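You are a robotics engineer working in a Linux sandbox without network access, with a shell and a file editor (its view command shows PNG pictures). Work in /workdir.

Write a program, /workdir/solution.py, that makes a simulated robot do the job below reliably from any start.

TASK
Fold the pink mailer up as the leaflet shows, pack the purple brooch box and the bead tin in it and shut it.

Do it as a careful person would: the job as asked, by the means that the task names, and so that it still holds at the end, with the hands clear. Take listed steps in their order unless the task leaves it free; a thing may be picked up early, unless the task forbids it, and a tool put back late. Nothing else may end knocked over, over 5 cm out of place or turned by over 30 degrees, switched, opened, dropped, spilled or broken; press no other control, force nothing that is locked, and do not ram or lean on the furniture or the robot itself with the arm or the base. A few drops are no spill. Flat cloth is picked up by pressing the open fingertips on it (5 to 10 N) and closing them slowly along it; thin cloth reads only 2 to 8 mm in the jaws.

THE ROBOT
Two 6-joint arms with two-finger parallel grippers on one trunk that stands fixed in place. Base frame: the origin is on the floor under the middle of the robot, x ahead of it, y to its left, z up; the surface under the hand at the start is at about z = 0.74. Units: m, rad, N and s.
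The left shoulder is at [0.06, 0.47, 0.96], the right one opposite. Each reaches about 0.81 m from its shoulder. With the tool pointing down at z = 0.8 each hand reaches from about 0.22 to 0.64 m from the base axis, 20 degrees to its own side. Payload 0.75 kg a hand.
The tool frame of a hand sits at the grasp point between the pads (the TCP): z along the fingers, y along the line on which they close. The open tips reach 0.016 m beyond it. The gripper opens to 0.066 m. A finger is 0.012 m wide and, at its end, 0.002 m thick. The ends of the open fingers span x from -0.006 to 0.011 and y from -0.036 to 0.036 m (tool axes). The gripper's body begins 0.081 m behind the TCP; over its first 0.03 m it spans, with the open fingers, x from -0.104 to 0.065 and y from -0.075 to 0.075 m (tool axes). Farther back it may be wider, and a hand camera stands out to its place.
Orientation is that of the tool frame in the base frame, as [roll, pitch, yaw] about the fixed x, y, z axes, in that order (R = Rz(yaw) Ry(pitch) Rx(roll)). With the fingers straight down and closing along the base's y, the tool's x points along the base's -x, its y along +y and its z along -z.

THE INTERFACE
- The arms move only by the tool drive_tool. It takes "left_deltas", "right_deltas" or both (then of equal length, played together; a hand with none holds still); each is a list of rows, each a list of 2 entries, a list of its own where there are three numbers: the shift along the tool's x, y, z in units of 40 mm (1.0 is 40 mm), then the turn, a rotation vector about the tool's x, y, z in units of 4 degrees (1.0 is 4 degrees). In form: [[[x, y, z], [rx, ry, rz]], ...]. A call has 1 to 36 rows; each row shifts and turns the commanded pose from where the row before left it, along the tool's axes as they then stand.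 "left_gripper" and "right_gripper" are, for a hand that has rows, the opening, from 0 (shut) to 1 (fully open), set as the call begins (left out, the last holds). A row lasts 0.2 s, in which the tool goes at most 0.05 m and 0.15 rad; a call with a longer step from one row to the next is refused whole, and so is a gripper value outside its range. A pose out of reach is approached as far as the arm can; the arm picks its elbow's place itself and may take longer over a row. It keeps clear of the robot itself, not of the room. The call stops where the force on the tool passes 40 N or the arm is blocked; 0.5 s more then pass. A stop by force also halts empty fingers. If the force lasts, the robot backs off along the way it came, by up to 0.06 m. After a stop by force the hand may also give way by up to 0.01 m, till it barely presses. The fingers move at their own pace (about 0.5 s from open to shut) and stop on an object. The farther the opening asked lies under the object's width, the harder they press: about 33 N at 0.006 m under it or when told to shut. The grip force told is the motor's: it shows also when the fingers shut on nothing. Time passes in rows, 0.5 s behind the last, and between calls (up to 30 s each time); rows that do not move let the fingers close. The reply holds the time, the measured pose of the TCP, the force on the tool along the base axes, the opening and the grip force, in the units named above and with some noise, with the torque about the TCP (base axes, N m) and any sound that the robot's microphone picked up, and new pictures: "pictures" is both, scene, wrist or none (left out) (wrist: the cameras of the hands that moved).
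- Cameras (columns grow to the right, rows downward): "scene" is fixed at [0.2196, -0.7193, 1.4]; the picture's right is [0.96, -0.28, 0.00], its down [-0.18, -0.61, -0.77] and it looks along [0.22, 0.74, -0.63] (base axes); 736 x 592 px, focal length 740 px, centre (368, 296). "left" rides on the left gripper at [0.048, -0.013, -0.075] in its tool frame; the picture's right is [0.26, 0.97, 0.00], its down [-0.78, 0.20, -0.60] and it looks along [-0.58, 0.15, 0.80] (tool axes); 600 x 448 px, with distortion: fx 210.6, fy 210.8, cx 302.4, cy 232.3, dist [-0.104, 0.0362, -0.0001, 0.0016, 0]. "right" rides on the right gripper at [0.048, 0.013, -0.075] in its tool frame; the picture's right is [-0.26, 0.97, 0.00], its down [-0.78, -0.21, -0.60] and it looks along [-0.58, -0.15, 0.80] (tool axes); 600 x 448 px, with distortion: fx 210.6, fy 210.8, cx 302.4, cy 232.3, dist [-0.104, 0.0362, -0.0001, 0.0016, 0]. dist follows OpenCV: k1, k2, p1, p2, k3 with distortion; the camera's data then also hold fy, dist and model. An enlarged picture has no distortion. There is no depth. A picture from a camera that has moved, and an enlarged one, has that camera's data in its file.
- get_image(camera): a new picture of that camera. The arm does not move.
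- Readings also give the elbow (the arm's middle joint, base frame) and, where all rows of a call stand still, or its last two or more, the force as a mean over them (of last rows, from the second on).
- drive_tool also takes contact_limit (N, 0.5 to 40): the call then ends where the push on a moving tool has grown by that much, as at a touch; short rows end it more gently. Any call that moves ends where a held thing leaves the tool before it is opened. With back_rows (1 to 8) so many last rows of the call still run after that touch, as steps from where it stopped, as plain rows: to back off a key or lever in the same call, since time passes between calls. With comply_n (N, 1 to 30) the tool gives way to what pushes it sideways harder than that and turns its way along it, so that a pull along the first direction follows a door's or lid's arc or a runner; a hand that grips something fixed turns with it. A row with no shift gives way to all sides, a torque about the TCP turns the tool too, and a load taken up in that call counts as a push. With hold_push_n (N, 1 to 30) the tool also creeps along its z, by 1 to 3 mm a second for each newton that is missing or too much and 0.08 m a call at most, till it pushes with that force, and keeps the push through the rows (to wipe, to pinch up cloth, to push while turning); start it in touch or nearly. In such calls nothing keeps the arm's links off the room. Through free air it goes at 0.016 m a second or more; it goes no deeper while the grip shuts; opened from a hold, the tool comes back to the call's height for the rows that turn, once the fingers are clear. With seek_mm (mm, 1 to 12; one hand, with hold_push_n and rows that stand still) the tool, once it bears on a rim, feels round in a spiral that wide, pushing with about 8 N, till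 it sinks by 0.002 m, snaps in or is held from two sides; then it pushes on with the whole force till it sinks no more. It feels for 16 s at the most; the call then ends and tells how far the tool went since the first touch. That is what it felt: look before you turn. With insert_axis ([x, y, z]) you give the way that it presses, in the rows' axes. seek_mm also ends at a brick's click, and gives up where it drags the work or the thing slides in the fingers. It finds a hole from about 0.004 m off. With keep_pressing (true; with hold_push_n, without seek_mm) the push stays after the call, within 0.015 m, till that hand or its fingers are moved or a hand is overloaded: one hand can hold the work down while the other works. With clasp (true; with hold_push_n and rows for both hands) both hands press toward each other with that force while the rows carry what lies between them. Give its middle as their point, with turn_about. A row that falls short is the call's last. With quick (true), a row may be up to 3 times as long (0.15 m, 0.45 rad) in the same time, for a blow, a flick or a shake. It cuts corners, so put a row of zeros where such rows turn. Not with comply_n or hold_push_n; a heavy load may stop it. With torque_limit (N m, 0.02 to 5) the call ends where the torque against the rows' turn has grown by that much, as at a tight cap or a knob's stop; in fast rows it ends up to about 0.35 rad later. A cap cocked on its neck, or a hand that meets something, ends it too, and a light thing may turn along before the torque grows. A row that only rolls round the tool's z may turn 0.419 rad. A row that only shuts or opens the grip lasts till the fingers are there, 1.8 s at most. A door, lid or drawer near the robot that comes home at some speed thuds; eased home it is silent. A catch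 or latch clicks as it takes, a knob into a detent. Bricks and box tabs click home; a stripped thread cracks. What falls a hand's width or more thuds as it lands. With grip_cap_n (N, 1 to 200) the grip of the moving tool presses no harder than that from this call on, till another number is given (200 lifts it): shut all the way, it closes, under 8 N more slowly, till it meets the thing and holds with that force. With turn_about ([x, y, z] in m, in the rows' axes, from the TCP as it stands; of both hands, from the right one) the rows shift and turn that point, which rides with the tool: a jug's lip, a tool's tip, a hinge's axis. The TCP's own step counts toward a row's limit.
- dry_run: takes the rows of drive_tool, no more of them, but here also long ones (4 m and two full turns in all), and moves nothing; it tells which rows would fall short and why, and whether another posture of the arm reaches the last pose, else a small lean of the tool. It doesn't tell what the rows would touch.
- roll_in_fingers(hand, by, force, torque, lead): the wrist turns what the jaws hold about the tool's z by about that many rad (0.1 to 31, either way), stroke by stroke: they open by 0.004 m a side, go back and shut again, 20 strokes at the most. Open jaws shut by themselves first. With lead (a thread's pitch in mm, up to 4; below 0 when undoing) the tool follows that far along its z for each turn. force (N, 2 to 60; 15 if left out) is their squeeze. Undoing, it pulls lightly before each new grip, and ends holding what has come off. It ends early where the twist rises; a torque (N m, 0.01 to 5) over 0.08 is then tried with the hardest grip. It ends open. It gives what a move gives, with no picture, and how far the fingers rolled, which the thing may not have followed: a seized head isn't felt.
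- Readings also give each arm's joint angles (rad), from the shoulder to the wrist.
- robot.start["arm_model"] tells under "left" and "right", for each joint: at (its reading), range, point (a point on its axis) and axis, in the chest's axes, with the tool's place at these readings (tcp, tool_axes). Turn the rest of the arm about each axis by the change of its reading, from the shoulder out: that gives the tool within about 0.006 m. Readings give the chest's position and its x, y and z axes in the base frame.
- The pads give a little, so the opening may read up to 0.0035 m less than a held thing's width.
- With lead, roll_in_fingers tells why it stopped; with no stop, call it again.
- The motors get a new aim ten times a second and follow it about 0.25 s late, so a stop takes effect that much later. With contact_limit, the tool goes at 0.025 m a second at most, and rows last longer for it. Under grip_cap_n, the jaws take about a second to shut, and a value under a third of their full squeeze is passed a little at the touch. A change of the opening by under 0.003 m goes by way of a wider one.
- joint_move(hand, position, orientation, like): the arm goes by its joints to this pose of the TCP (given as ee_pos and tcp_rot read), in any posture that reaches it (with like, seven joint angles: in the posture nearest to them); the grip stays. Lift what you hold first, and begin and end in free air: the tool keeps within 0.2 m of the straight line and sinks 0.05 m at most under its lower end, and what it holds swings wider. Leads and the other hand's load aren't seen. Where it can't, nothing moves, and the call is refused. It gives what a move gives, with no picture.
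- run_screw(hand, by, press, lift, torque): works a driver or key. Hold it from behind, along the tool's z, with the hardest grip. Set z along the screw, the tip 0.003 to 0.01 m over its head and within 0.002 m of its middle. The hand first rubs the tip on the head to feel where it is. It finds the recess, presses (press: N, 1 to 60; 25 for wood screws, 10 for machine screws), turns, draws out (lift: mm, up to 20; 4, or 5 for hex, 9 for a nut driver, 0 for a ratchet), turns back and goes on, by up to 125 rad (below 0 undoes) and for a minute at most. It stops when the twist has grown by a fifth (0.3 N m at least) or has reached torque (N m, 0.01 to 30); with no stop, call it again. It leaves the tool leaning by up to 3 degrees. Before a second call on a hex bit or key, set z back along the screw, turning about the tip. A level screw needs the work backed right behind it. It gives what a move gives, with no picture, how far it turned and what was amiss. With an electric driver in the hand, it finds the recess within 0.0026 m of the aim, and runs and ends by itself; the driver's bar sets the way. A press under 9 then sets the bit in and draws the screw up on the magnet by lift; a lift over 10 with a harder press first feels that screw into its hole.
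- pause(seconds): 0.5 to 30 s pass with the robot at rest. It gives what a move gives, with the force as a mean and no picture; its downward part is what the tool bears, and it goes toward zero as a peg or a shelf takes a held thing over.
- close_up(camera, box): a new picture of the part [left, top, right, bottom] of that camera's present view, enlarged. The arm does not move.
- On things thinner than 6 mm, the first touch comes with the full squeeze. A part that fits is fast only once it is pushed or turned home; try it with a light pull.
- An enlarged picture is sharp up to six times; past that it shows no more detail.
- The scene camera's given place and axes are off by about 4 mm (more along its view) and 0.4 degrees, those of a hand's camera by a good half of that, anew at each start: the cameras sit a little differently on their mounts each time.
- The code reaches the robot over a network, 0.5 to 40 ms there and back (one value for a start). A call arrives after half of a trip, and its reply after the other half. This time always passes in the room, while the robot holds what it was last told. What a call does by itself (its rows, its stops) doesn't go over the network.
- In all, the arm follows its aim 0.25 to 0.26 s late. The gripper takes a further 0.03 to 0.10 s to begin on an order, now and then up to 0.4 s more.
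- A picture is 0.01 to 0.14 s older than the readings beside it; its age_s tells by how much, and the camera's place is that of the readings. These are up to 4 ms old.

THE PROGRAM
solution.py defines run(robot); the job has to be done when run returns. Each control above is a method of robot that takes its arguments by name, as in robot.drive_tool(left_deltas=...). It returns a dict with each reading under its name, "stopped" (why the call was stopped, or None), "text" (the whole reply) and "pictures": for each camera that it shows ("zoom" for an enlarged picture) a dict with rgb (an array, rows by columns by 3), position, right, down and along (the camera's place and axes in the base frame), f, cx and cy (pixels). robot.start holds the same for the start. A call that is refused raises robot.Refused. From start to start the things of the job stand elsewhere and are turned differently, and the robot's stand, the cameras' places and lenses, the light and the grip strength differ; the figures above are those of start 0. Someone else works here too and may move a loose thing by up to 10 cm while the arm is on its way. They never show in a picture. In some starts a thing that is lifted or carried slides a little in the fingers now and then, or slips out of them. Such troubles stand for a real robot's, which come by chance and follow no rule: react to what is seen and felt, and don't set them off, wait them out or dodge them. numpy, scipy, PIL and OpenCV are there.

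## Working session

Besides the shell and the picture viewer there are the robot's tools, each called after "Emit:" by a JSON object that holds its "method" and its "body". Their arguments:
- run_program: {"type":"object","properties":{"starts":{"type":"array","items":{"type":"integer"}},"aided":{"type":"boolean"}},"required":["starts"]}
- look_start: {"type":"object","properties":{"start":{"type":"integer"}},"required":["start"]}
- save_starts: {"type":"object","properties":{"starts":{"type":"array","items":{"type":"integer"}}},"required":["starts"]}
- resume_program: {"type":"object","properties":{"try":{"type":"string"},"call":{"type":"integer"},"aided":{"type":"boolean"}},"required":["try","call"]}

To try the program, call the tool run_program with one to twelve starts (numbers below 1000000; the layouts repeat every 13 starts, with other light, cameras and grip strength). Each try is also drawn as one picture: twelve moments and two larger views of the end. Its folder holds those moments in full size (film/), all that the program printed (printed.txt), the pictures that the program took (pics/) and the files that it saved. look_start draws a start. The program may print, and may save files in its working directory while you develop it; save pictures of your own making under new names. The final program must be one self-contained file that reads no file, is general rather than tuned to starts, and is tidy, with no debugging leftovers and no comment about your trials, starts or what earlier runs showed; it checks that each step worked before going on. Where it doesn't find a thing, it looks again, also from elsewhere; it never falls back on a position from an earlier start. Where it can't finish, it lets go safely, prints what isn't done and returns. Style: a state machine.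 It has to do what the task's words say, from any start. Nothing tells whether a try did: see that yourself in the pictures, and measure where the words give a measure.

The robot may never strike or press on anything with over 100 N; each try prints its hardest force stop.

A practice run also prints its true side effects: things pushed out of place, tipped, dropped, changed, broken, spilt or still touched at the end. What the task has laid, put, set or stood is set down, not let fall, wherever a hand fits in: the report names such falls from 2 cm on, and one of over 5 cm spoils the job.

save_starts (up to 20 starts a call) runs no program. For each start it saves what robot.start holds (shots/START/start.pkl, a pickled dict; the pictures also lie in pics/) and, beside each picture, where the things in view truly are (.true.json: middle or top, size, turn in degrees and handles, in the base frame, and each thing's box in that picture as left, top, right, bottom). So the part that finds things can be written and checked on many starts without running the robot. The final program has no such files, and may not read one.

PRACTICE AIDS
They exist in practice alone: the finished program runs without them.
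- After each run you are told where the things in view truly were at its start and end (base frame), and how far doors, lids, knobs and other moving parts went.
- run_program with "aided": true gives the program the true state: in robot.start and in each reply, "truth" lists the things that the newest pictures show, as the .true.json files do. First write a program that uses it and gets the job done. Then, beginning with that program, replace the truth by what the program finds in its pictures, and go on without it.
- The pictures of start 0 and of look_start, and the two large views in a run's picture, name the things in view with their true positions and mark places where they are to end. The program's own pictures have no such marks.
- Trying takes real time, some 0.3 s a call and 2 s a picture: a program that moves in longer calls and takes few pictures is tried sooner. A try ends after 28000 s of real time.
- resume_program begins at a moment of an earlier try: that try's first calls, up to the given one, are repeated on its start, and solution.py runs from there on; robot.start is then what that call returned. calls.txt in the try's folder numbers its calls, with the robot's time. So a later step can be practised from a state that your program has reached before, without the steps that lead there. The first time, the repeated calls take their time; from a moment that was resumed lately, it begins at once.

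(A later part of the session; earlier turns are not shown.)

View /workdir/v/leaf.png

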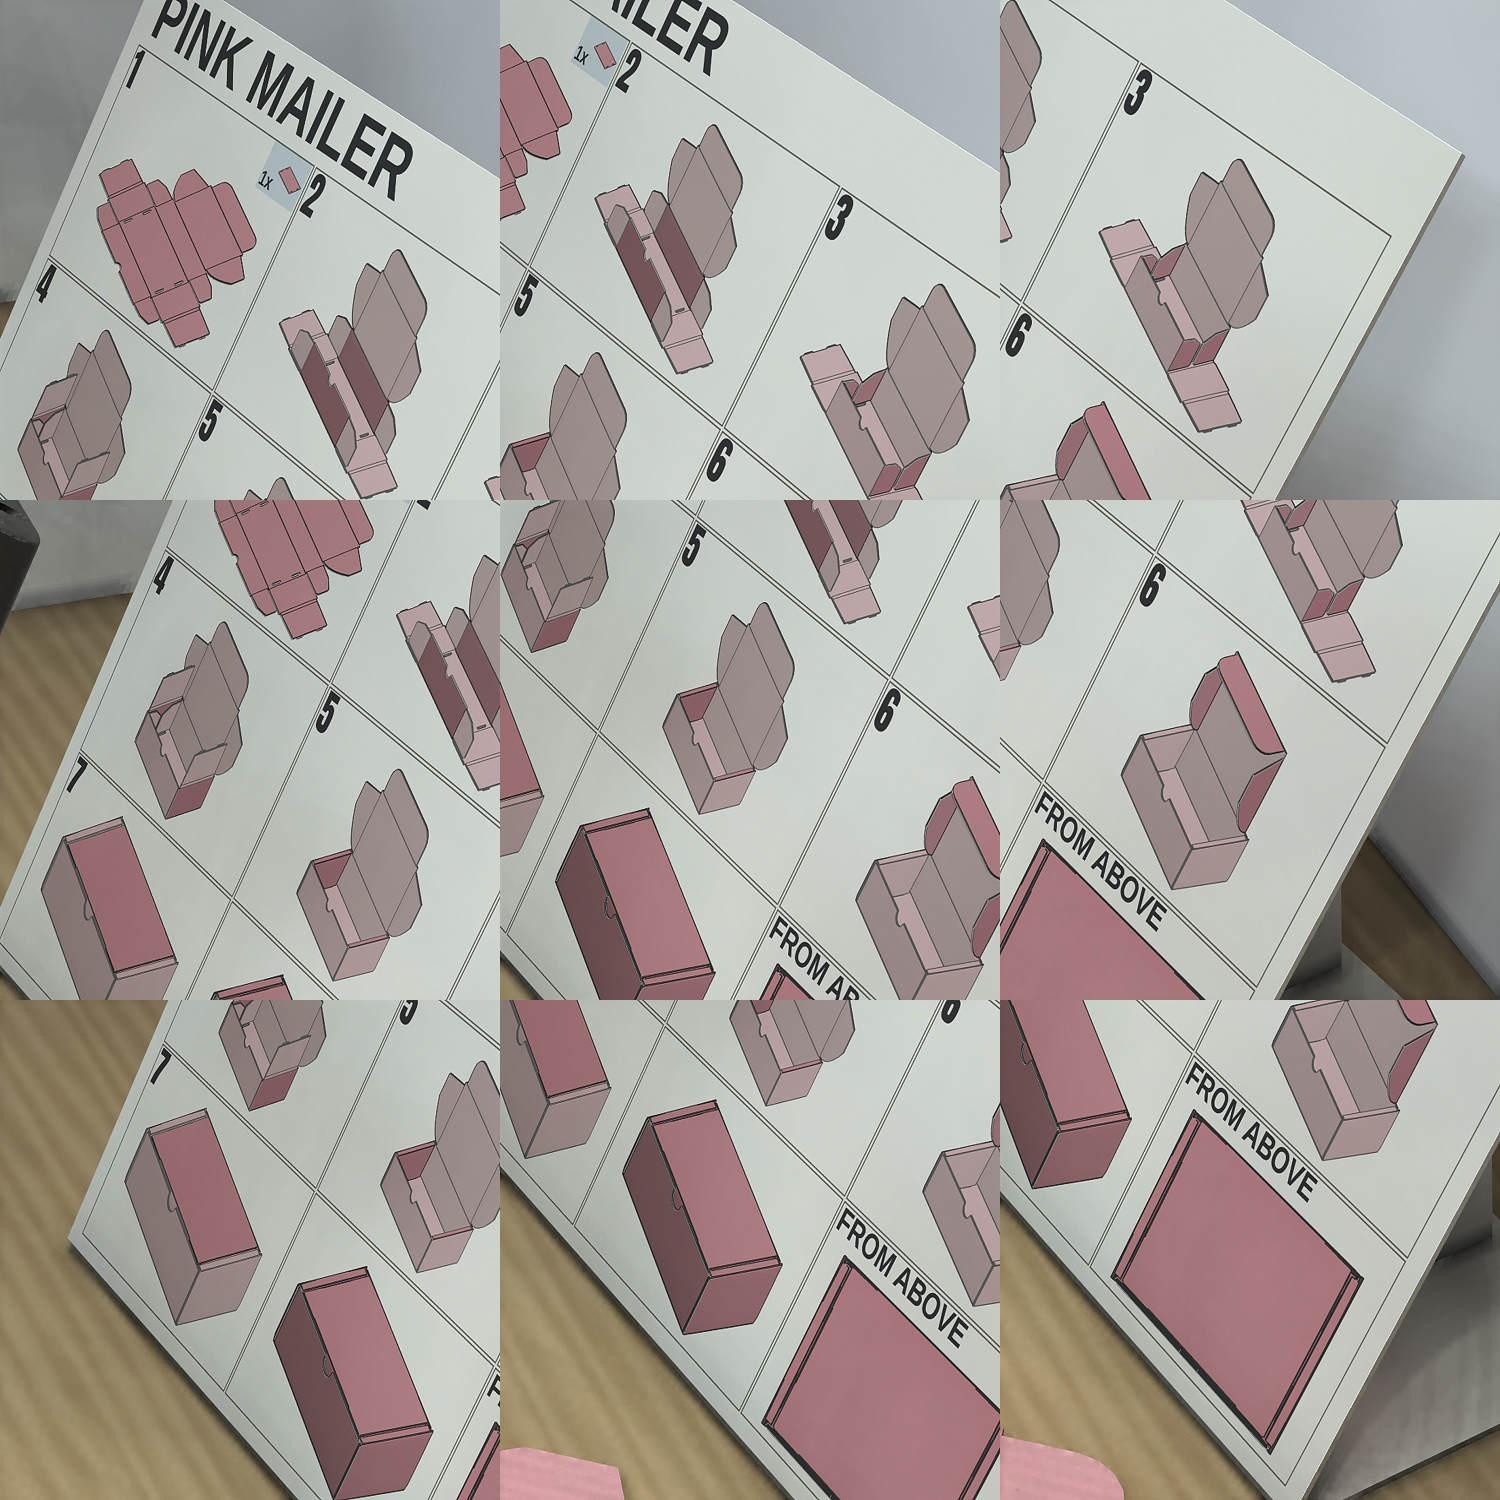

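View /workdir/v/starts.png

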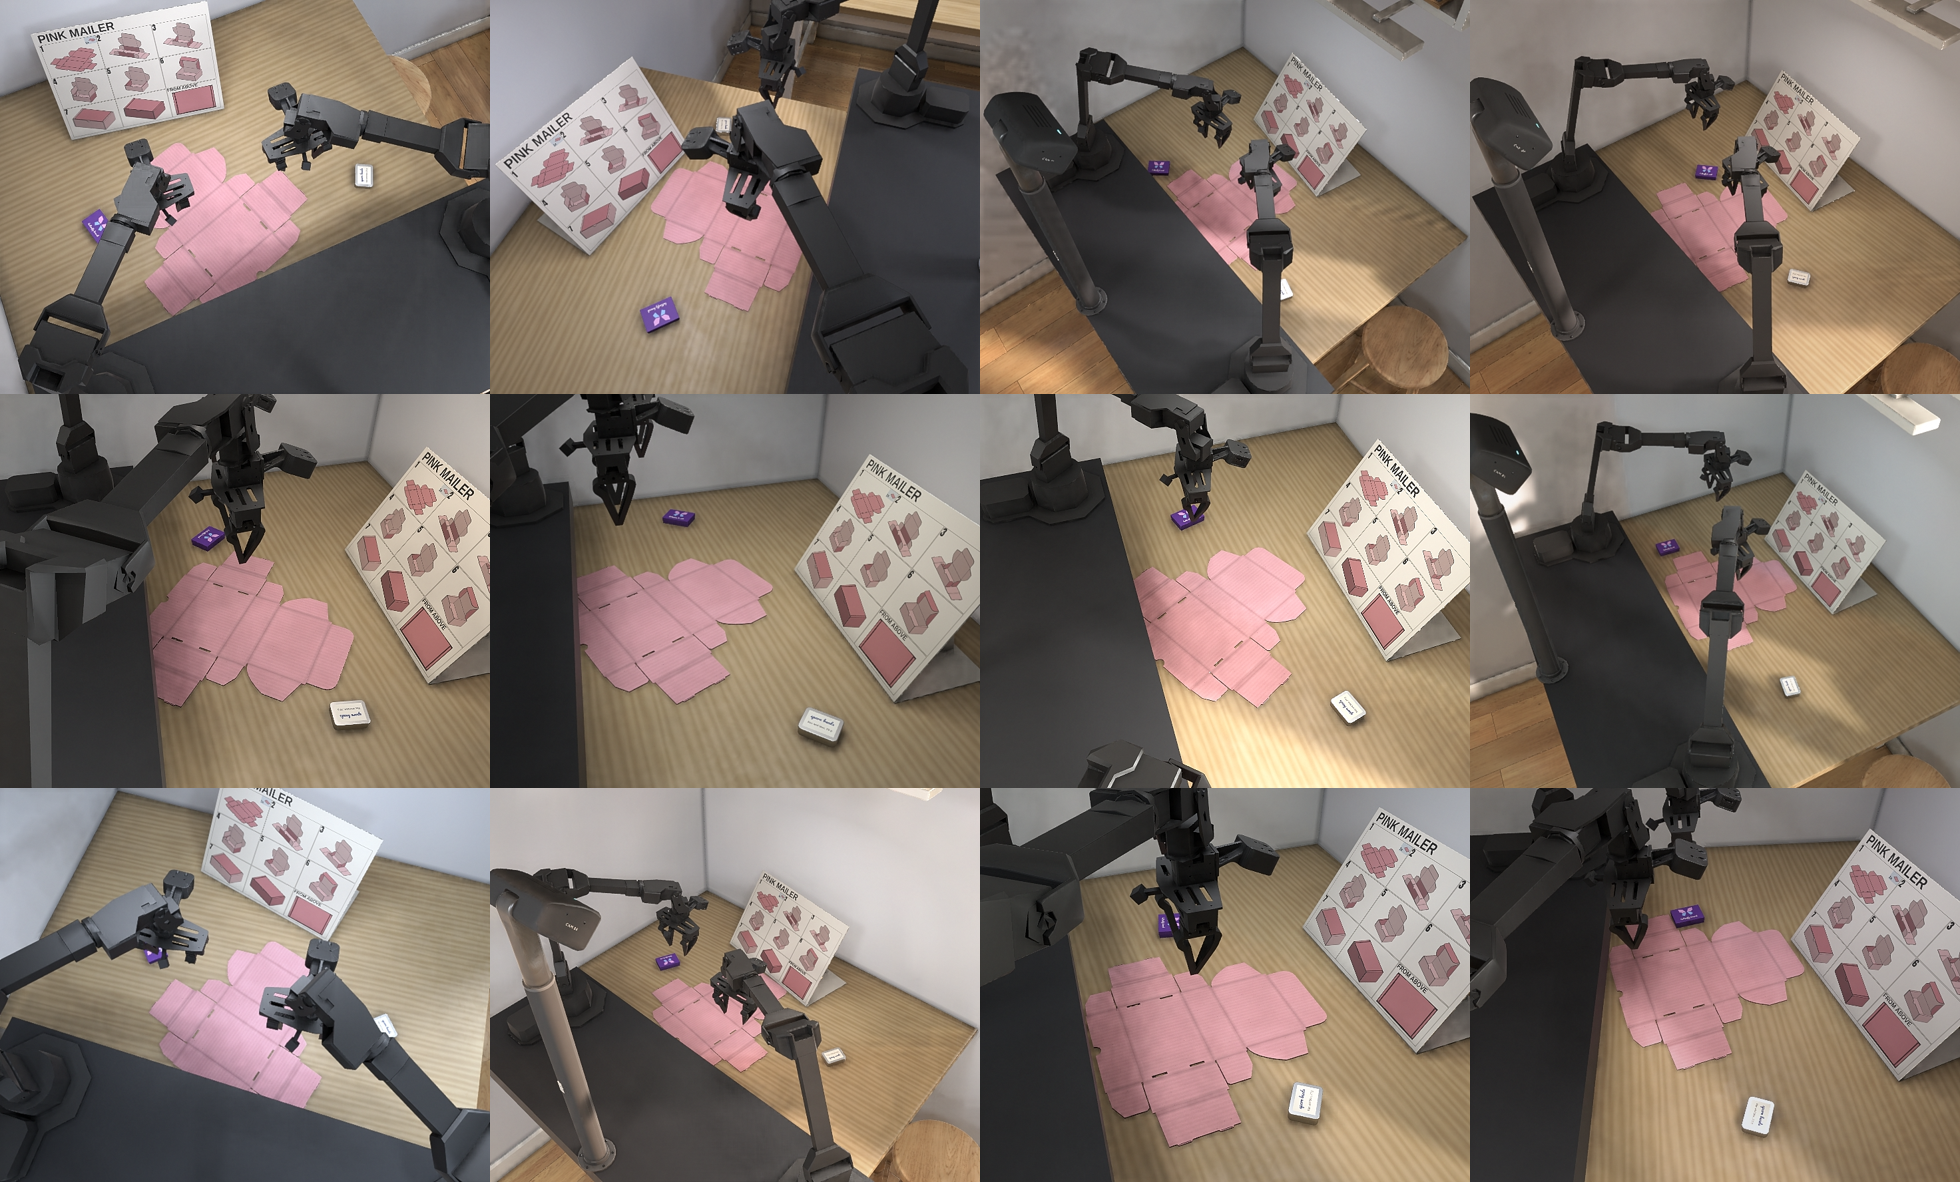

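```bash
cd /workdir; cat > tab.py <<'EOF'
import json, pickle, numpy as np
np.set_printoptions(precision=4, suppress=True, linewidth=200)
allp={}
for s in range(13):
    T={}
    for c in ['scene','left','right']:
        for t in json.load(open(f'shots/{s}/pics/000_{c}.true.json'))['things']:
            T[t['name']]=t
    st=pickle.load(open(f'shots/{s}/start.pkl','rb'))
    m=T['pink mailer']
    print(s, m['centre'], m['size'], m['yaw'], 'box',T.get('purple brooch box',{}).get('centre'),T.get('purple brooch box',{}).get('yaw'),T.get('purple brooch box',{}).get('size'),'tin',T.get('bead tin',{}).get('centre'),T.get('bead tin',{}).get('yaw'),T.get('bead tin',{}).get('size'))
    print('    cam',st['pictures']['scene']['position'],st['pictures']['scene']['f'],st['pictures']['scene']['rgb'].shape, st['chest position'], st['arm_model']['left']['point'][1], st['left_ee_pos'], st['right_ee_pos'])
    a=np.radians(m['yaw']); R=np.array([[np.cos(a),np.sin(a)],[-np.sin(a),np.cos(a)]])
    for n,t in T.items():
        if 'pivot' in t:
            f=lambda p: R@(np.array(p[:2])-m['centre'][:2])
            allp.setdefault(n,[]).append(np.r_[f(t['centre']),f(t['pivot']),R@np.array(t['axis'][:2]), f(t['handles'][0]) if 'handles' in t else [0,0]])
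for n,v in sorted(allp.items()):
    v=np.array(v); print(f'{n:32s}',len(v),v.mean(0),v.std(0).max())
EOF
python3 tab.py
```

```text
0 [0.333, 0.057, 0.741] [0.196, 0.123, 0.003] -123.0 box [0.285, 0.367, 0.749] 43.0 [0.075, 0.054, 0.018] tin [0.316, -0.266, 0.748] -38.0 [0.062, 0.046, 0.017]
    cam [ 0.2196 -0.7193  1.4   ] 739.6 (592, 736, 3) [0.0001, -0.0, 0.9601] [0.06, 0.47, 0.0] [0.4277, 0.2705, 0.9984] [0.3422, -0.0843, 0.9996]
1 [0.315, 0.084, 0.741] [0.196, 0.123, 0.003] -72.0 box [0.475, 0.369, 0.749] -166.0 [0.075, 0.054, 0.018] tin [0.326, -0.308, 0.748] -28.0 [0.062, 0.046, 0.017]
    cam [-0.0338  0.1955  2.0703] 813.3 (592, 736, 3) [0.0002, -0.0, 0.9601] [0.06, 0.47, 0.0] [0.3606, 0.2101, 0.9925] [0.3401, -0.0914, 1.0265]
2 [0.326, -0.003, 0.741] [0.196, 0.123, 0.003] -96.0 box [0.48, 0.297, 0.749] 43.0 [0.075, 0.054, 0.018] tin [0.533, -0.305, 0.748] 106.0 [0.062, 0.046, 0.017]
    cam [0.2391 0.4862 1.6061] 566.0 (592, 736, 3) [-0.0001, 0.0, 0.96] [0.06, 0.47, 0.0] [0.3268, 0.1348, 1.0526] [0.3631, -0.2047, 1.0061]
3 [0.298, 0.054, 0.741] [0.196, 0.123, 0.003] -85.0 box [0.242, 0.352, 0.749] -39.0 [0.075, 0.054, 0.018] tin [0.284, -0.28, 0.748] 73.0 [0.062, 0.046, 0.017]
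    cam [-0.2808 -0.7527  2.2727] 813.3 (592, 736, 3) [0.0, 0.0001, 0.9601] [0.06, 0.47, 0.0] [0.3717, 0.1887, 0.9791] [0.3436, -0.0771, 0.9902]
4 [0.295, 0.099, 0.741] [0.196, 0.123, 0.003] -100.0 box [0.475, 0.299, 0.749] -45.0 [0.075, 0.054, 0.018] tin [0.43, -0.227, 0.748] 126.0 [0.062, 0.046, 0.017]
    cam [-0.3211 -0.7917  2.1419] 813.3 (592, 736, 3) [0.0001, -0.0002, 0.96] [0.06, 0.47, 0.0] [0.4594, 0.306, 0.9936] [0.3498, -0.0389, 1.0034]
5 [0.307, 0.044, 0.741] [0.196, 0.123, 0.003] -128.0 box [0.346, 0.316, 0.749] -139.0 [0.075, 0.054, 0.018] tin [0.498, -0.255, 0.748] 172.0 [0.062, 0.046, 0.017]
    cam [ 0.2302 -0.6203  1.4321] 655.7 (592, 736, 3) [0.0, -0.0, 0.9601] [0.06, 0.47, 0.0] [0.361, 0.2099, 1.0186] [0.3398, -0.0923, 1.0315]
6 [0.29, 0.059, 0.741] [0.196, 0.123, 0.003] -68.0 box [0.451, 0.473, 0.749] -35.0 [0.075, 0.054, 0.018] tin [0.528, -0.284, 0.748] -44.0 [0.062, 0.046, 0.017]
    cam [ 0.2628 -0.7083  1.3544] 716.3 (592, 736, 3) [-0.0, 0.0001, 0.9598] [0.06, 0.47, 0.0] [0.3457, 0.2353, 1.045] [0.2804, -0.0665, 1.0579]
7 [0.296, 0.024, 0.741] [0.196, 0.123, 0.003] -61.0 box [0.365, 0.389, 0.749] 16.0 [0.075, 0.054, 0.018] tin [0.531, -0.259, 0.748] 104.0 [0.062, 0.046, 0.017]
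    cam [ 0.1366 -0.6828  1.7606] 813.3 (592, 736, 3) [0.0002, -0.0002, 0.9601] [0.06, 0.47, 0.0] [0.3227, 0.1442, 1.0093] [0.3507, -0.6848, 0.988]
8 [0.348, 0.129, 0.741] [0.196, 0.123, 0.003] -94.0 box [0.313, 0.414, 0.749] -3.0 [0.075, 0.054, 0.018] tin [0.401, -0.297, 0.748] 77.0 [0.062, 0.046, 0.017]
    cam [-0.1819 -0.9751  2.1089] 813.3 (592, 736, 3) [0.0001, -0.0, 0.9601] [0.06, 0.47, 0.0] [0.4635, 0.3313, 1.0086] [0.3521, -0.0248, 1.0144]
9 [0.282, 0.103, 0.741] [0.196, 0.123, 0.003] -107.0 box [0.467, 0.385, 0.749] 41.0 [0.075, 0.054, 0.018] tin [0.43, -0.248, 0.748] -142.0 [0.062, 0.046, 0.017]
    cam [0.1078 0.0237 1.7371] 602.2 (592, 736, 3) [0.0, -0.0, 0.9601] [0.06, 0.47, 0.0] [0.3757, 0.2548, 1.0026] [0.2874, -0.0266, 1.0556]
10 [0.345, 0.169, 0.741] [0.196, 0.123, 0.003] -97.0 box [0.458, 0.47, 0.749] 156.0 [0.075, 0.054, 0.018] tin [0.489, -0.223, 0.748] 153.0 [0.062, 0.046, 0.017]
    cam [-0.4896 -0.6917  2.0223] 813.3 (592, 736, 3) [0.0001, -0.0001, 0.9602] [0.06, 0.47, 0.0] [0.3611, 0.2915, 0.9783] [0.2877, -0.0095, 0.9451]
11 [0.304, 0.0, 0.741] [0.196, 0.123, 0.003] -88.0 box [0.402, 0.331, 0.749] -103.0 [0.075, 0.054, 0.018] tin [0.474, -0.226, 0.748] 56.0 [0.062, 0.046, 0.017]
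    cam [ 0.2046 -0.6317  1.3751] 738.2 (592, 736, 3) [-0.0, 0.0001, 0.9601] [0.06, 0.47, 0.0] [0.3711, 0.191, 1.0221] [0.3313, -0.1194, 0.9998]
12 [0.317, 0.098, 0.741] [0.196, 0.123, 0.003] -75.0 box [0.361, 0.31, 0.749] 14.0 [0.075, 0.054, 0.018] tin [0.461, -0.243, 0.748] -111.0 [0.062, 0.046, 0.017]
    cam [ 0.3618 -0.5909  1.4877] 676.7 (592, 736, 3) [0.0001, -0.0002, 0.96] [0.06, 0.47, 0.0] [0.3598, 0.212, 0.9884] [0.283, -0.0548, 1.0262]
pink mailer back wall            13 [ 0.      0.0923 -0.0001  0.0616  0.9997  0.0017  0.      0.    ] 0.005624110644957313
pink mailer front wall           5 [ 0.0006 -0.0916  0.0001 -0.0615 -0.9991 -0.0028  0.      0.    ] 0.004403212696902795
pink mailer left back ear        12 [-0.1224  0.0906 -0.095   0.0926 -0.0014  0.9998 -0.1444  0.0865] 0.00578754319140169
pink mailer left front ear       8 [-0.1222 -0.0907 -0.0948 -0.0927 -0.0007  0.998  -0.1443 -0.0868] 0.0057684692506537
pink mailer left inner wall      13 [-0.196  -0.0003 -0.1661 -0.0003 -0.0017  0.9997 -0.2185 -0.0004] 0.005624110644957321
pink mailer left lid wing        8 [-0.1093  0.1837 -0.0867  0.1809 -0.0001  1.0008 -0.1308  0.1966] 0.006616964878358757
pink mailer left outer wall      13 [-0.1291 -0.0001 -0.0983 -0.0001 -0.0017  0.9997  0.      0.    ] 0.005624110644957321
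pink mailer left wall top        13 [-0.1626 -0.0002 -0.1593 -0.0003 -0.0017  0.9997  0.      0.    ] 0.005624110644957321
pink mailer lid                  9 [-0.0001  0.1825  0.      0.1227  1.0001  0.0002  0.      0.    ] 0.0058284974373953085
pink mailer right back ear       10 [ 0.1221  0.0911  0.0946  0.0931  0.0035 -0.9995  0.1442  0.0872] 0.0047544090279598005
pink mailer right front ear      9 [ 0.1226 -0.0903  0.0952 -0.0924  0.0016 -0.9999  0.1446 -0.0863] 0.005207847914790575
pink mailer right inner wall     11 [ 0.1962  0.0003  0.1663  0.0003  0.0009 -1.      0.2185  0.0004] 0.00573570039105586
pink mailer right lid wing       7 [ 0.109   0.1842  0.0861  0.1812  0.0058 -0.9996  0.1302  0.1972] 0.002811262904028685
pink mailer right outer wall     12 [ 0.1291  0.0002  0.0984  0.0002  0.0013 -0.9998  0.      0.    ] 0.005650717868212948
pink mailer right wall top       12 [ 0.163   0.0002  0.1593  0.0003  0.0013 -0.9998  0.      0.    ] 0.005650717868212948
pink mailer tuck flap            1 [-0.0006  0.269  -0.0009  0.2418  0.9985  0.0068 -0.0003  0.2883] 0.0
```

View /workdir/runs/002_start0/film.png

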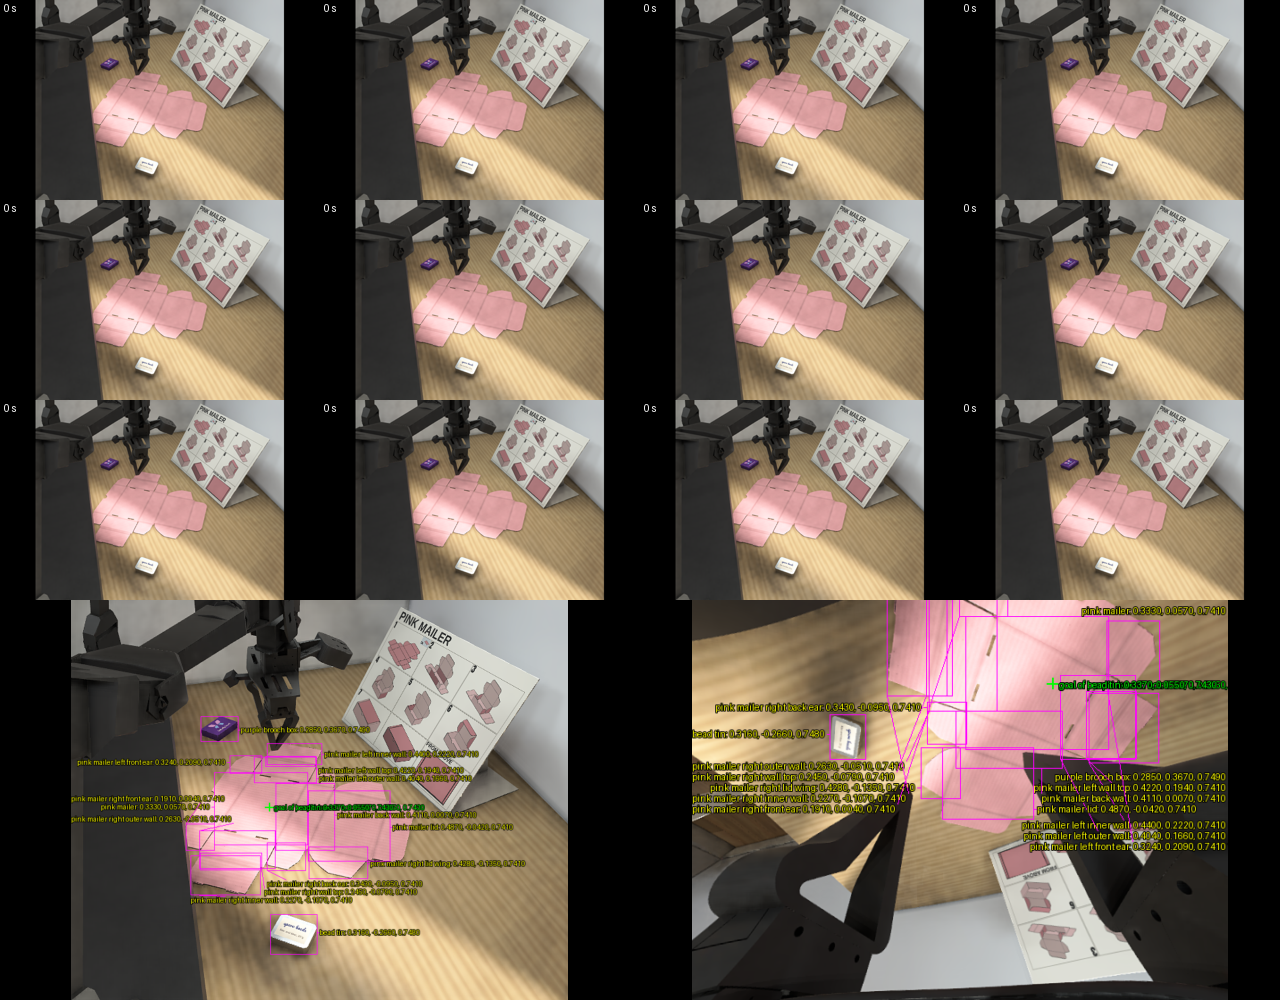

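```bash
cd /workdir; cat > solution.py <<'EOF'
import numpy as np, pickle, os, time
from scipy.spatial.transform import Rotation as Ro
np.set_printoptions(precision=4, suppress=True, linewidth=200)
def pose(r,h): return np.array(r[h+'_ee_pos']), Ro.from_euler('xyz', r[h+'_tcp_rot']).as_matrix()
def rows(p0,R0,p1,R1,step=0.03,turn=0.1):
    rv=Ro.from_matrix(R0.T@R1).as_rotvec(); n=int(max(1,np.ceil(np.linalg.norm(p1-p0)/step),np.ceil(np.linalg.norm(rv)/turn)))
    out=[];R=R0
    for i in range(n):
        out.append([(R.T@(p1-p0)/n/0.04).tolist(),(rv/n/np.radians(4)).tolist()]); R=R@Ro.from_rotvec(rv/n).as_matrix()
    return out
D=np.diag([-1.,1,-1])
def run(robot):
    print(os.getcwd(), os.listdir('.'), os.path.exists('/workdir/tab.py'))
    r=robot.start
    cmd={h:pose(r,h) for h in('left','right')}
    log=[]
    def go(tag,pic='none',**T):
        kw={}
        rs={h:rows(*cmd[h],*T[h]) for h in T}
        n=max(len(v) for v in rs.values())
        for h in T:
            kw[h+'_deltas']=rs[h]+[[[0,0,0],[0,0,0]]]*(n-len(rs[h])+2); cmd[h]=T[h]
        t=time.time()
        r=robot.drive_tool(pictures=pic,**kw)
        print(tag,r['clock'],r['stopped'],round(time.time()-t,2))
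        for h in cmd:
            p,R=pose(r,h); print('   ',h,p,'err',(p-cmd[h][0])*1000,np.degrees(Ro.from_matrix(R@cmd[h][1].T).as_rotvec()).round(1),r[h+'_contact_force'],r[h+'_joint angles'])
        return r
    for i in range(3): r=go('zero',left=cmd['left'],right=cmd['right'])
    print(r['text'])
    P=np.array
    for i in range(3):
        go('down',left=(cmd['left'][0]+[0,0,-0.02],cmd['left'][1]),right=(cmd['right'][0]+[0,0,-0.02],cmd['right'][1]))
    for i in range(3):
        go('up',left=(cmd['left'][0]+[0,0,0.02],cmd['left'][1]),right=(cmd['right'][0]+[0,0,0.02],cmd['right'][1]))
    Ry=lambda a: Ro.from_euler('y',a,degrees=True).as_matrix()
    Rx=lambda a: Ro.from_euler('x',a,degrees=True).as_matrix()
    Rz=lambda a: Ro.from_euler('z',a,degrees=True).as_matrix()
    r=go('park right',right=(P([0.35,-0.4,0.95]),D))
    r=go('view','both',left=(P([0.30,0.10,0.92]),Ry(25)@D))
    print(r['text'])
    robot.close_up(camera='left',box=[100,0,500,300])
    r=go('view2','both',left=(P([0.30,0.10,0.85]),D))
    robot.close_up(camera='scene',box=[200,50,420,280])
    r=go('view3','both',left=(P([0.30,0.10,0.85]),Rz(-90)@D))
    robot.close_up(camera='scene',box=[200,50,420,280])
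    r=go('view4','both',left=(P([0.30,0.10,0.85]),Rz(-90)@Ry(-45)@D))
    print(robot.dry_run(left_deltas=[[[0,0,-10],[0,0,0]]])['text'])
EOF
```

```text
(no output)
```

Emit:
{"method": "run_program", "body": {"starts": [11], "aided": true}}

```text
start 11: the program ran to its end; ended at 24 s after 18 calls; force stops 0; side effects: none; picture: runs/003_start11/film.png
truly, at the start (base frame, m): pink mailer middle [0.304, 0.0, 0.741], turned -88.0 degrees; purple brooch box middle [0.402, 0.331, 0.749], turned -103.0 degrees; pink mailer inside top [0.308, 0.001, 0.743], turned -88.0 degrees; bead tin middle [0.474, -0.226, 0.748], turned 56.0 degrees; pink mailer right outer wall middle [0.31, -0.128, 0.741], turned to 0.0 degrees (shut 90.0, open 0.0); pink mailer right wall top middle [0.311, -0.162, 0.741], turned to 0.0 degrees (shut 90.0, open 0.0); pink mailer right back ear middle [0.4, -0.118, 0.741], turned to 0.0 degrees (shut 90.0, open 0.0); pink mailer right inner wall middle [0.313, -0.196, 0.741], turned to 0.0 degrees (shut 90.0, open 0.0); pink mailer right front ear middle [0.219, -0.126, 0.741], turned to -0.0 degrees (shut 90.0, open 0.0); pink mailer left back ear middle [0.39, 0.126, 0.741], turned to 0.0 degrees (shut 90.0, open 0.0); pink mailer left inner wall middle [0.296, 0.196, 0.741], turned to 0.0 degrees (shut 90.0, open 0.0); pink mailer left wall top middle [0.297, 0.163, 0.741], turned to 0.0 degrees (shut 90.0, open 0.0); pink mailer back wall middle [0.397, 0.004, 0.741], turned to -0.0 degrees (shut 90.0, open 0.0); pink mailer left outer wall middle [0.299, 0.129, 0.741], turned to 0.0 degrees (shut 90.0, open 0.0); pink mailer right lid wing middle [0.493, -0.101, 0.741], turned to 0.0 degrees (shut 90.0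, open 0.0); pink mailer front wall middle [0.213, -0.004, 0.741], turned to 0.0 degrees (shut 90.0, open 0.0)
truly, at the end (base frame, m): pink mailer middle [0.304, 0.0, 0.741], turned -88.0 degrees; purple brooch box middle [0.402, 0.331, 0.749], turned -103.0 degrees; pink mailer inside top [0.308, 0.001, 0.743], turned -88.0 degrees; bead tin middle [0.474, -0.226, 0.748], turned 56.0 degrees; pink mailer left outer wall middle [0.299, 0.129, 0.741], turned to 0.0 degrees (shut 90.0, open 0.0); pink mailer left back ear middle [0.39, 0.126, 0.741], turned to 0.0 degrees (shut 90.0, open 0.0); pink mailer left front ear middle [0.209, 0.119, 0.741], turned to -0.0 degrees (shut 90.0, open 0.0); pink mailer back wall middle [0.397, 0.004, 0.741], turned to -0.0 degrees (shut 90.0, open 0.0); pink mailer front wall middle [0.213, -0.004, 0.741], turned to 0.0 degrees (shut 90.0, open 0.0); pink mailer left lid wing middle [0.483, 0.118, 0.741], turned to 0.0 degrees (shut 90.0, open 0.0); pink mailer lid middle [0.487, 0.008, 0.741], turned to -0.0 degrees (shut 90.0, open 0.0); pink mailer right outer wall middle [0.31, -0.128, 0.741], turned to 0.0 degrees (shut 90.0, open 0.0); pink mailer right back ear middle [0.4, -0.118, 0.741], turned to 0.0 degrees (shut 90.0, open 0.0); pink mailer right front ear middle [0.219, -0.126, 0.741], turned to -0.0 degrees (shut 90.0, open 0.0); pink mailer right wall top middle [0.311, -0.162, 0.741], turned to 0.0 degrees (shut 90.0, open 0.0); pink mailer right inner wall middle [0.313, -0.196, 0.741], turned to 0.0 degrees (shut 90.0, open 0.0)
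truly, parts that move: pink mailer right outer wall turns from 90 (shut) to 0 (open) degrees: 0 at the start, 0 to 0 on the way, 0 at the end; pink mailer right wall top turns from 90 (shut) to 0 (open) degrees: 0 at the start, 0 to 0 on the way, 0 at the end; pink mailer right back ear turns from 90 (shut) to 0 (open) degrees: 0 at the start, 0 to 0 on the way, 0 at the end; pink mailer right inner wall turns from 90 (shut) to 0 (open) degrees: 0 at the start, 0 to 0 on the way, 0 at the end; pink mailer right front ear turns from 90 (shut) to 0 (open) degrees: -0 at the start, -0 to -0 on the way, -0 at the end; pink mailer left back ear turns from 90 (shut) to 0 (open) degrees: 0 at the start, 0 to 0 on the way, 0 at the end; pink mailer left inner wall turns from 90 (shut) to 0 (open) degrees: 0 at the start, 0 to 0 on the way, 0 at the end; pink mailer left wall top turns from 90 (shut) to 0 (open) degrees: 0 at the start, 0 to 0 on the way, 0 at the end
3, 0.0, 1.431, 0.0, 1.517, 0.724]
    right [ 0.3292 -0.1211  0.9886] err [ -2.1  -1.7 -11.2] [-1.1  0.7  0. ] [-0.7, 0.3, -6.6] [0.913, 0.321, 0.0, 1.375, 0.0, 1.485, 0.909]
park right 12.9 None 2.74
    left [0.3719 0.1916 1.0122] err [ 0.8  0.6 -9.9] [0.7 0.9 0.1] [1.2, -2.5, -3.6] [0.73, 0.23, 0.0, 1.429, 0.0, 1.517, 0.724]
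    right [ 0.3483 -0.396   0.95  ] err [-1.7  4.   0. ] [0.2 0.6 0.1] [9.7, 2.1, 1.2] [0.248, -0.122, 0.0, 2.087, 0.007, 1.187, 0.241]
view 15.0 None 4.5
    left [0.3008 0.1021 0.9193] err [ 0.8  2.1 -0.7] [ 0.1 -0.4 -0.2] [-8.7, 9.7, -0.9] [0.85, 0.532, 0.0, 1.333, 0.316, 1.573, 0.798]
    right [ 0.3481 -0.396   0.9499] err [-1.9  4.  -0.1] [0.3 0.6 0.1] [8.7, 3.1, 0.1] [0.248, -0.122, 0.0, 2.087, 0.007, 1.187, 0.241]
clock: 15.0
left_ee_pos: [0.3008, 0.1021, 0.9193]
left_tcp_rot: [3.14, -0.429, 3.138]
left_contact_force: [-8.7, 9.7, -0.9]
left_mean force: [-7.95, 9.41, -1.29]
left_torque: [-0.02, -0.22, 0.02]
left_width: 0.0659
left_gripper_force: 0.0
left_joint angles: [0.85, 0.532, 0.0, 1.333, 0.316, 1.573, 0.798]
left_elbow: [0.1936, 0.316, 1.1867]
right_ee_pos: [0.3481, -0.396, 0.9499]
right_tcp_rot: [3.136, -0.01, -3.14]
right_contact_force: [8.7, 3.1, 0.1]
right_mean force: [9.02, 2.3, 0.74]
right_torque: [-0.15, 0.26, 0.02]
right_width: 0.0661
right_gripper_force: 0.1
right_joint angles: [0.248, -0.122, 0.0, 2.087, 0.007, 1.187, 0.241]
right_elbow: [0.0829, -0.466, 1.2688]
left joints allow a turn about the tool's z of: [3.84, -2.269]
chest position: [-0.0, 0.0001, 0.9601]
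chest axes: [[1.0, 0.0, 0.0], [0.0, 1.0, 0.0], [0.0, 0.0, 1.0]]
view2 16.9 None 3.92
    left [0.2992 0.1004 0.8421] err [-0.8  0.4 -7.9] [ 0.9  0.7 -0.1] [7.9, -10.6, -3.9] [0.995, 0.471, 0.0, 1.656, 0.003, 1.033, 0.991]
    right [ 0.3479 -0.3961  0.9498] err [-2.1  3.9 -0.2] [0.3 0.6 0.1] [7.3, 1.5, 0.3] [0.248, -0.124, 0.0, 2.089, 0.007, 1.185, 0.241]
view3 21.1 None 6.79
    left [0.3004 0.1006 0.8442] err [ 0.4  0.6 -5.8] [0.6 0.2 0.5] [1.5, -3.1, -4.3] [0.995, 0.464, 0.0, 1.66, -0.003, 1.028, -0.565]
    right [ 0.3475 -0.396   0.9498] err [-2.5  4.  -0.2] [0.3 0.6 0.1] [6.3, 1.7, -0.1] [0.246, -0.124, 0.0, 2.091, 0.009, 1.185, 0.241]
view4 23.6 None 4.97
    left [0.3019 0.0979 0.8519] err [ 1.9 -2.1  1.9] [-0.  -0.3  0.1] [2.2, -1.8, 0.9] [0.764, 0.305, 0.0, 2.164, 1.463, 0.534, -2.082]
    right [ 0.3474 -0.3961  0.9498] err [-2.6  3.9 -0.2] [0.3 0.6 0.1] [5.7, 1.6, -0.2] [0.246, -0.126, 0.0, 2.091, 0.009, 1.185, 0.241]
every row is in reach
```

```bash
cd /workdir; head -c 7000 runs/003_start11/printed.txt; ls runs/003_start11/pics; cat runs/003_start11/calls.txt | cut -c1-200 | head -20
```

```text
/workdir/runs/003_start11 ['.link', 'solution.py', 'printed.txt', 'pics'] True
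zero 1.1 None 0.85
    left [0.371  0.1911 1.0221] err [-0.1  0.1  0. ] [ 0.  -0.   0.1] [1.4, -0.8, 0.7] [0.731, 0.213, 0.0, 1.422, 0.0, 1.524, 0.726]
    right [ 0.3313 -0.1193  0.9998] err [0.  0.1 0. ] [0. 0. 0.] [1.4, -0.3, 0.1] [0.911, 0.309, 0.0, 1.354, 0.0, 1.494, 0.908]
zero 2.2 None 1.11
    left [0.371  0.1912 1.0221] err [-0.1  0.2  0. ] [ 0.  -0.   0.1] [-0.2, -0.5, 0.7] [0.731, 0.213, 0.0, 1.422, 0.0, 1.524, 0.726]
    right [ 0.3313 -0.1193  0.9998] err [0.  0.1 0. ] [-0.1 -0.   0. ] [1.4, 0.9, -0.8] [0.911, 0.309, 0.0, 1.354, 0.0, 1.494, 0.908]
zero 3.4 None 1.16
    left [0.371  0.1912 1.022 ] err [-0.1  0.2 -0.1] [ 0.  -0.   0.1] [0.9, -0.8, 1.3] [0.731, 0.213, 0.0, 1.422, 0.0, 1.524, 0.726]
    right [ 0.3313 -0.1193  0.9998] err [0.  0.1 0. ] [-0.1 -0.   0. ] [0.8, 0.4, -0.2] [0.913, 0.309, 0.0, 1.354, 0.0, 1.494, 0.908]
clock: 3.4
left_ee_pos: [0.371, 0.1912, 1.022]
left_tcp_rot: [3.129, -0.01, 3.138]
left_contact_force: [0.9, -0.8, 1.3]
left_mean force: [1.05, -0.92, 1.02]
left_torque: [0.06, -0.01, 0.0]
left_width: 0.0659
left_gripper_force: 0.1
left_joint angles: [0.731, 0.213, 0.0, 1.422, 0.0, 1.524, 0.726]
left_elbow: [0.1481, 0.3862, 1.2418]
right_ee_pos: [0.3313, -0.1193, 0.9998]
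right_tcp_rot: [-3.128, -0.011, -3.138]
right_contact_force: [0.8, 0.4, -0.2]
right_mean force: [0.33, 0.23, -0.17]
right_torque: [0.12, 0.0, -0.02]
right_width: 0.0661
right_gripper_force: 0.2
right_joint angles: [0.913, 0.309, 0.0, 1.354, 0.0, 1.494, 0.908]
right_elbow: [0.1517, -0.3529, 1.2281]
left joints allow a turn about the tool's z of: [3.665, -2.269]
right joints allow a turn about the tool's z of: [2.094, -3.84]
chest position: [-0.0, 0.0001, 0.9601]
chest axes: [[1.0, 0.0, 0.0], [0.0, 1.0, 0.0], [0.0, 0.0, 1.0]]
down 4.5 None 1.02
    left [0.3717 0.1907 1.0069] err [ 0.6 -0.3  4.8] [-0.5 -0.4  0.1] [0.5, -0.2, 3.9] [0.731, 0.213, 0.0, 1.471, 0.0, 1.463, 0.726]
    right [ 0.3312 -0.1185  0.9845] err [-0.1  0.9  4.7] [ 0.3 -0.3 -0. ] [1.4, 2.6, 5.0] [0.915, 0.312, 0.0, 1.401, 0.0, 1.436, 0.909]
down 5.6 None 1.05
    left [0.3733 0.1896 0.9871] err [ 2.2 -1.4  5. ] [-0.5 -0.4  0.1] [0.6, -0.1, 5.0] [0.731, 0.229, 0.0, 1.517, 0.0, 1.401, 0.726]
    right [ 0.3312 -0.1185  0.9641] err [-0.1  0.9  4.3] [ 0.4 -0.5 -0. ] [1.5, 1.2, 4.2] [0.915, 0.323, 0.0, 1.456, 0.0, 1.37, 0.909]
down 6.7 None 1.78
    left [0.3725 0.1904 0.9676] err [ 1.4 -0.6  5.5] [-0.5 -0.4  0.1] [0.7, -0.6, 4.3] [0.73, 0.239, 0.0, 1.569, 0.0, 1.34, 0.726]
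    right [ 0.3305 -0.1191  0.9453] err [-0.8  0.3  5.5] [ 0.4 -0.5 -0. ] [1.3, 1.3, 4.8] [0.915, 0.335, 0.0, 1.501, 0.0, 1.312, 0.909]
up 7.8 None 0.91
    left [0.3706 0.1919 0.9771] err [-0.5  0.9 -5. ] [0.4 0.5 0.1] [-1.7, 1.9, -5.4] [0.731, 0.239, 0.0, 1.536, 0.0, 1.395, 0.726]
    right [ 0.3277 -0.1226  0.9508] err [-3.6 -3.2 -9. ] [-0.9  0.6  0. ] [-0.9, -0.4, -5.8] [0.915, 0.335, 0.0, 1.484, 0.0, 1.36, 0.909]
up 8.9 None 1.19
    left [0.3713 0.1911 0.992 ] err [  0.2   0.1 -10.1] [0.8 0.9 0.1] [0.4, -1.1, -5.7] [0.731, 0.239, 0.0, 1.485, 0.0, 1.456, 0.726]
    right [ 0.3288 -0.1215  0.9686] err [ -2.5  -2.1 -11.2] [-1.1  0.7  0. ] [1.0, 0.4, -6.3] [0.915, 0.328, 0.0, 1.431, 0.0, 1.421, 0.909]
up 10.0 None 1.38
    left [0.3716 0.1918 1.011 ] err [  0.5   0.8 -11.1] [0.7 1.  0.1] [1.1, -1.4, -5.1] [0.73, 0.23, 0.0, 1.431, 0.0, 1.517, 0.724]
    right [ 0.3292 -0.1211  0.9886] err [ -2.1  -1.7 -11.2] [-1.1  0.7  0. ] [-0.7, 0.3, -6.6] [0.913, 0.321, 0.0, 1.375, 0.0, 1.485, 0.909]
park right 12.9 None 2.74
    left [0.3719 0.1916 1.0122] err [ 0.8  0.6 -9.9] [0.7 0.9 0.1] [1.2, -2.5, -3.6] [0.73, 0.23, 0.0, 1.429, 0.0, 1.517, 0.724]
    right [ 0.3483 -0.396   0.95  ] err [-1.7  4.   0. ] [0.2 0.6 0.1] [9.7, 2.1, 1.2] [0.248, -0.122, 0.0, 2.087, 0.007, 1.187, 0.241]
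view 15.0 None 4.5
    left [0.3008 0.1021 0.9193] err [ 0.8  2.1 -0.7] [ 0.1 -0.4 -0.2] [-8.7, 9.7, -0.9] [0.85, 0.532, 0.0, 1.333, 0.316, 1.573, 0.798]
    right [ 0.3481 -0.396   0.9499] err [-1.9  4.  -0.1] [0.3 0.6 0.1] [8.7, 3.1, 0.1] [0.248, -0.122, 0.0, 2.087, 0.007, 1.187, 0.241]
clock: 15.0
left_ee_pos: [0.3008, 0.1021, 0.9193]
left_tcp_rot: [3.14, -0.429, 3.138]
left_contact_force: [-8.7, 9.7, -0.9]
left_mean force: [-7.95, 9.41, -1.29]
left_torque: [-0.02, -0.22, 0.02]
left_width: 0.0659
left_gripper_force: 0.0
left_joint angles: [0.85, 0.532, 0.0, 1.333, 0.316, 1.573, 0.798]
left_elbow: [0.1936, 0.316, 1.1867]
right_ee_pos: [0.3481, -0.396, 0.9499]
right_tcp_rot: [3.136, -0.01, -3.14]
right_contact_force: [8.7, 3.1, 0.1]
right_mean force: [9.02, 2.3, 0.74]
right_torque: [-0.15, 0.26, 0.02]
right_width: 0.0661
right_gripper_force: 0.1
right_joint angles: [0.248, -0.122, 0.0, 2.087, 0.007, 1.187, 0.241]
right_elbow: [0.0829, -0.466, 1.2688]
left joints allow a turn about the tool's z of: [3.84, -2.269]
chest position: [-0.0, 0.0001, 0.9601]
chest axes: [[1.0, 0.0, 0.0], [0.0, 1.0, 0.0], [0.0, 0.0, 1.0]]
view2 16.9 None 3.92
    left [0.2992 0.1004 0.8421] err [-0.8  0.4 -7.9] [ 0.9  0.7 -0.1] [7.9, -10.6, -3.9] [0.995, 0.471, 0.0, 1.656, 0.003, 1.033, 0.991]
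    right [ 0.3479 -0.3961  0.9498] err [-2.1  3.9 -0.2] [0.3 0.6 0.1] [7.3, 1.5, 0.3] [0.248, -0.124, 0.0, 2.089, 0.007, 1.185, 0.241]
view3 21.1 None 6.79
    left [0.3004 0.1006 0.8442] err [ 0.4  0.6 -5.8] [0.6 0.2 0.5] [1.5, -3.1, -4.3] [0.995, 0.464, 0.0, 1.66, -0.003, 1.028, -0.565]
    right [ 0.3475 -0.396   0.9498] err [-2.5  4.  -0.2] [0.3 0.6 0.1] [6.3, 1.7, -0.1] [0.246, -0.124, 0.0, 2.091, 0.009, 1.185, 0.241]
view4 23.6 None 4.97
    left [0.3019 0.0979 0.8519] err [ 1.9 -2.1  1.9] [-0.  -0.3  0.1] [2.2, -1.8, 0.9] [0.764, 0.305, 0.0, 2.164, 1.463, 0.534, -2.082]
    right [ 0.3474 -0.3961  0.9498] err [-2.6  3.9 -0.2] [0.3 0.6 0.1] [5.7, 1.6, -0.2] [0.246, -0.126, 0.0, 2.091, 0.009, 1.185, 0.241]
every row is in reach
000_left.json
000_left.png
000_right.json
000_right.png
000_scene.json
000_scene.png
013_left.json
013_left.png
013_scene.json
013_scene.png
014_zoom.json
014_zoom.png
015_left.json
015_left.png
015_scene.json
015_scene.png
016_zoom.json
016_zoom.png
017_left.json
017_left.png
017_scene.json
017_scene.png
018_zoom.json
018_zoom.png
019_left.json
019_left.png
019_scene.json
019_scene.png
1 1.1 s drive_tool
2 2.2 s drive_tool
3 3.4 s drive_tool
4 4.5 s drive_tool
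5 5.6 s drive_tool
6 6.7 s drive_tool
7 7.8 s drive_tool
8 8.9 s drive_tool
9 10.0 s drive_tool
10 12.9 s drive_tool
11 15.0 s drive_tool
12 15.0 s close_up
13 16.9 s drive_tool
14 17.0 s close_up
15 21.1 s drive_tool
16 21.1 s close_up
17 23.6 s drive_tool
18 23.7 s dry_run
```

```bash
cd /workdir; cat > mont.py <<'EOF'
import sys
from PIL import Image
out=sys.argv[1]; cols=int(sys.argv[2]); W=int(sys.argv[3]); fs=sys.argv[4:]
ims=[Image.open(f).convert('RGB') for f in fs]
ims=[i.resize((W,int(i.height*W/i.width)),Image.LANCZOS) for i in ims]
H=max(i.height for i in ims); rows=(len(ims)+cols-1)//cols
M=Image.new('RGB',(W*cols,H*rows))
for k,im in enumerate(ims): M.paste(im,((k%cols)*W,(k//cols)*H))
M.save(out)
EOF
cd runs/003_start11/pics; python3 /workdir/mont.py /workdir/v/a.png 3 640 013_left.png 014_zoom.png 015_left.png 016_zoom.png 018_zoom.png 019_scene.png
```

```text
(no output)
```

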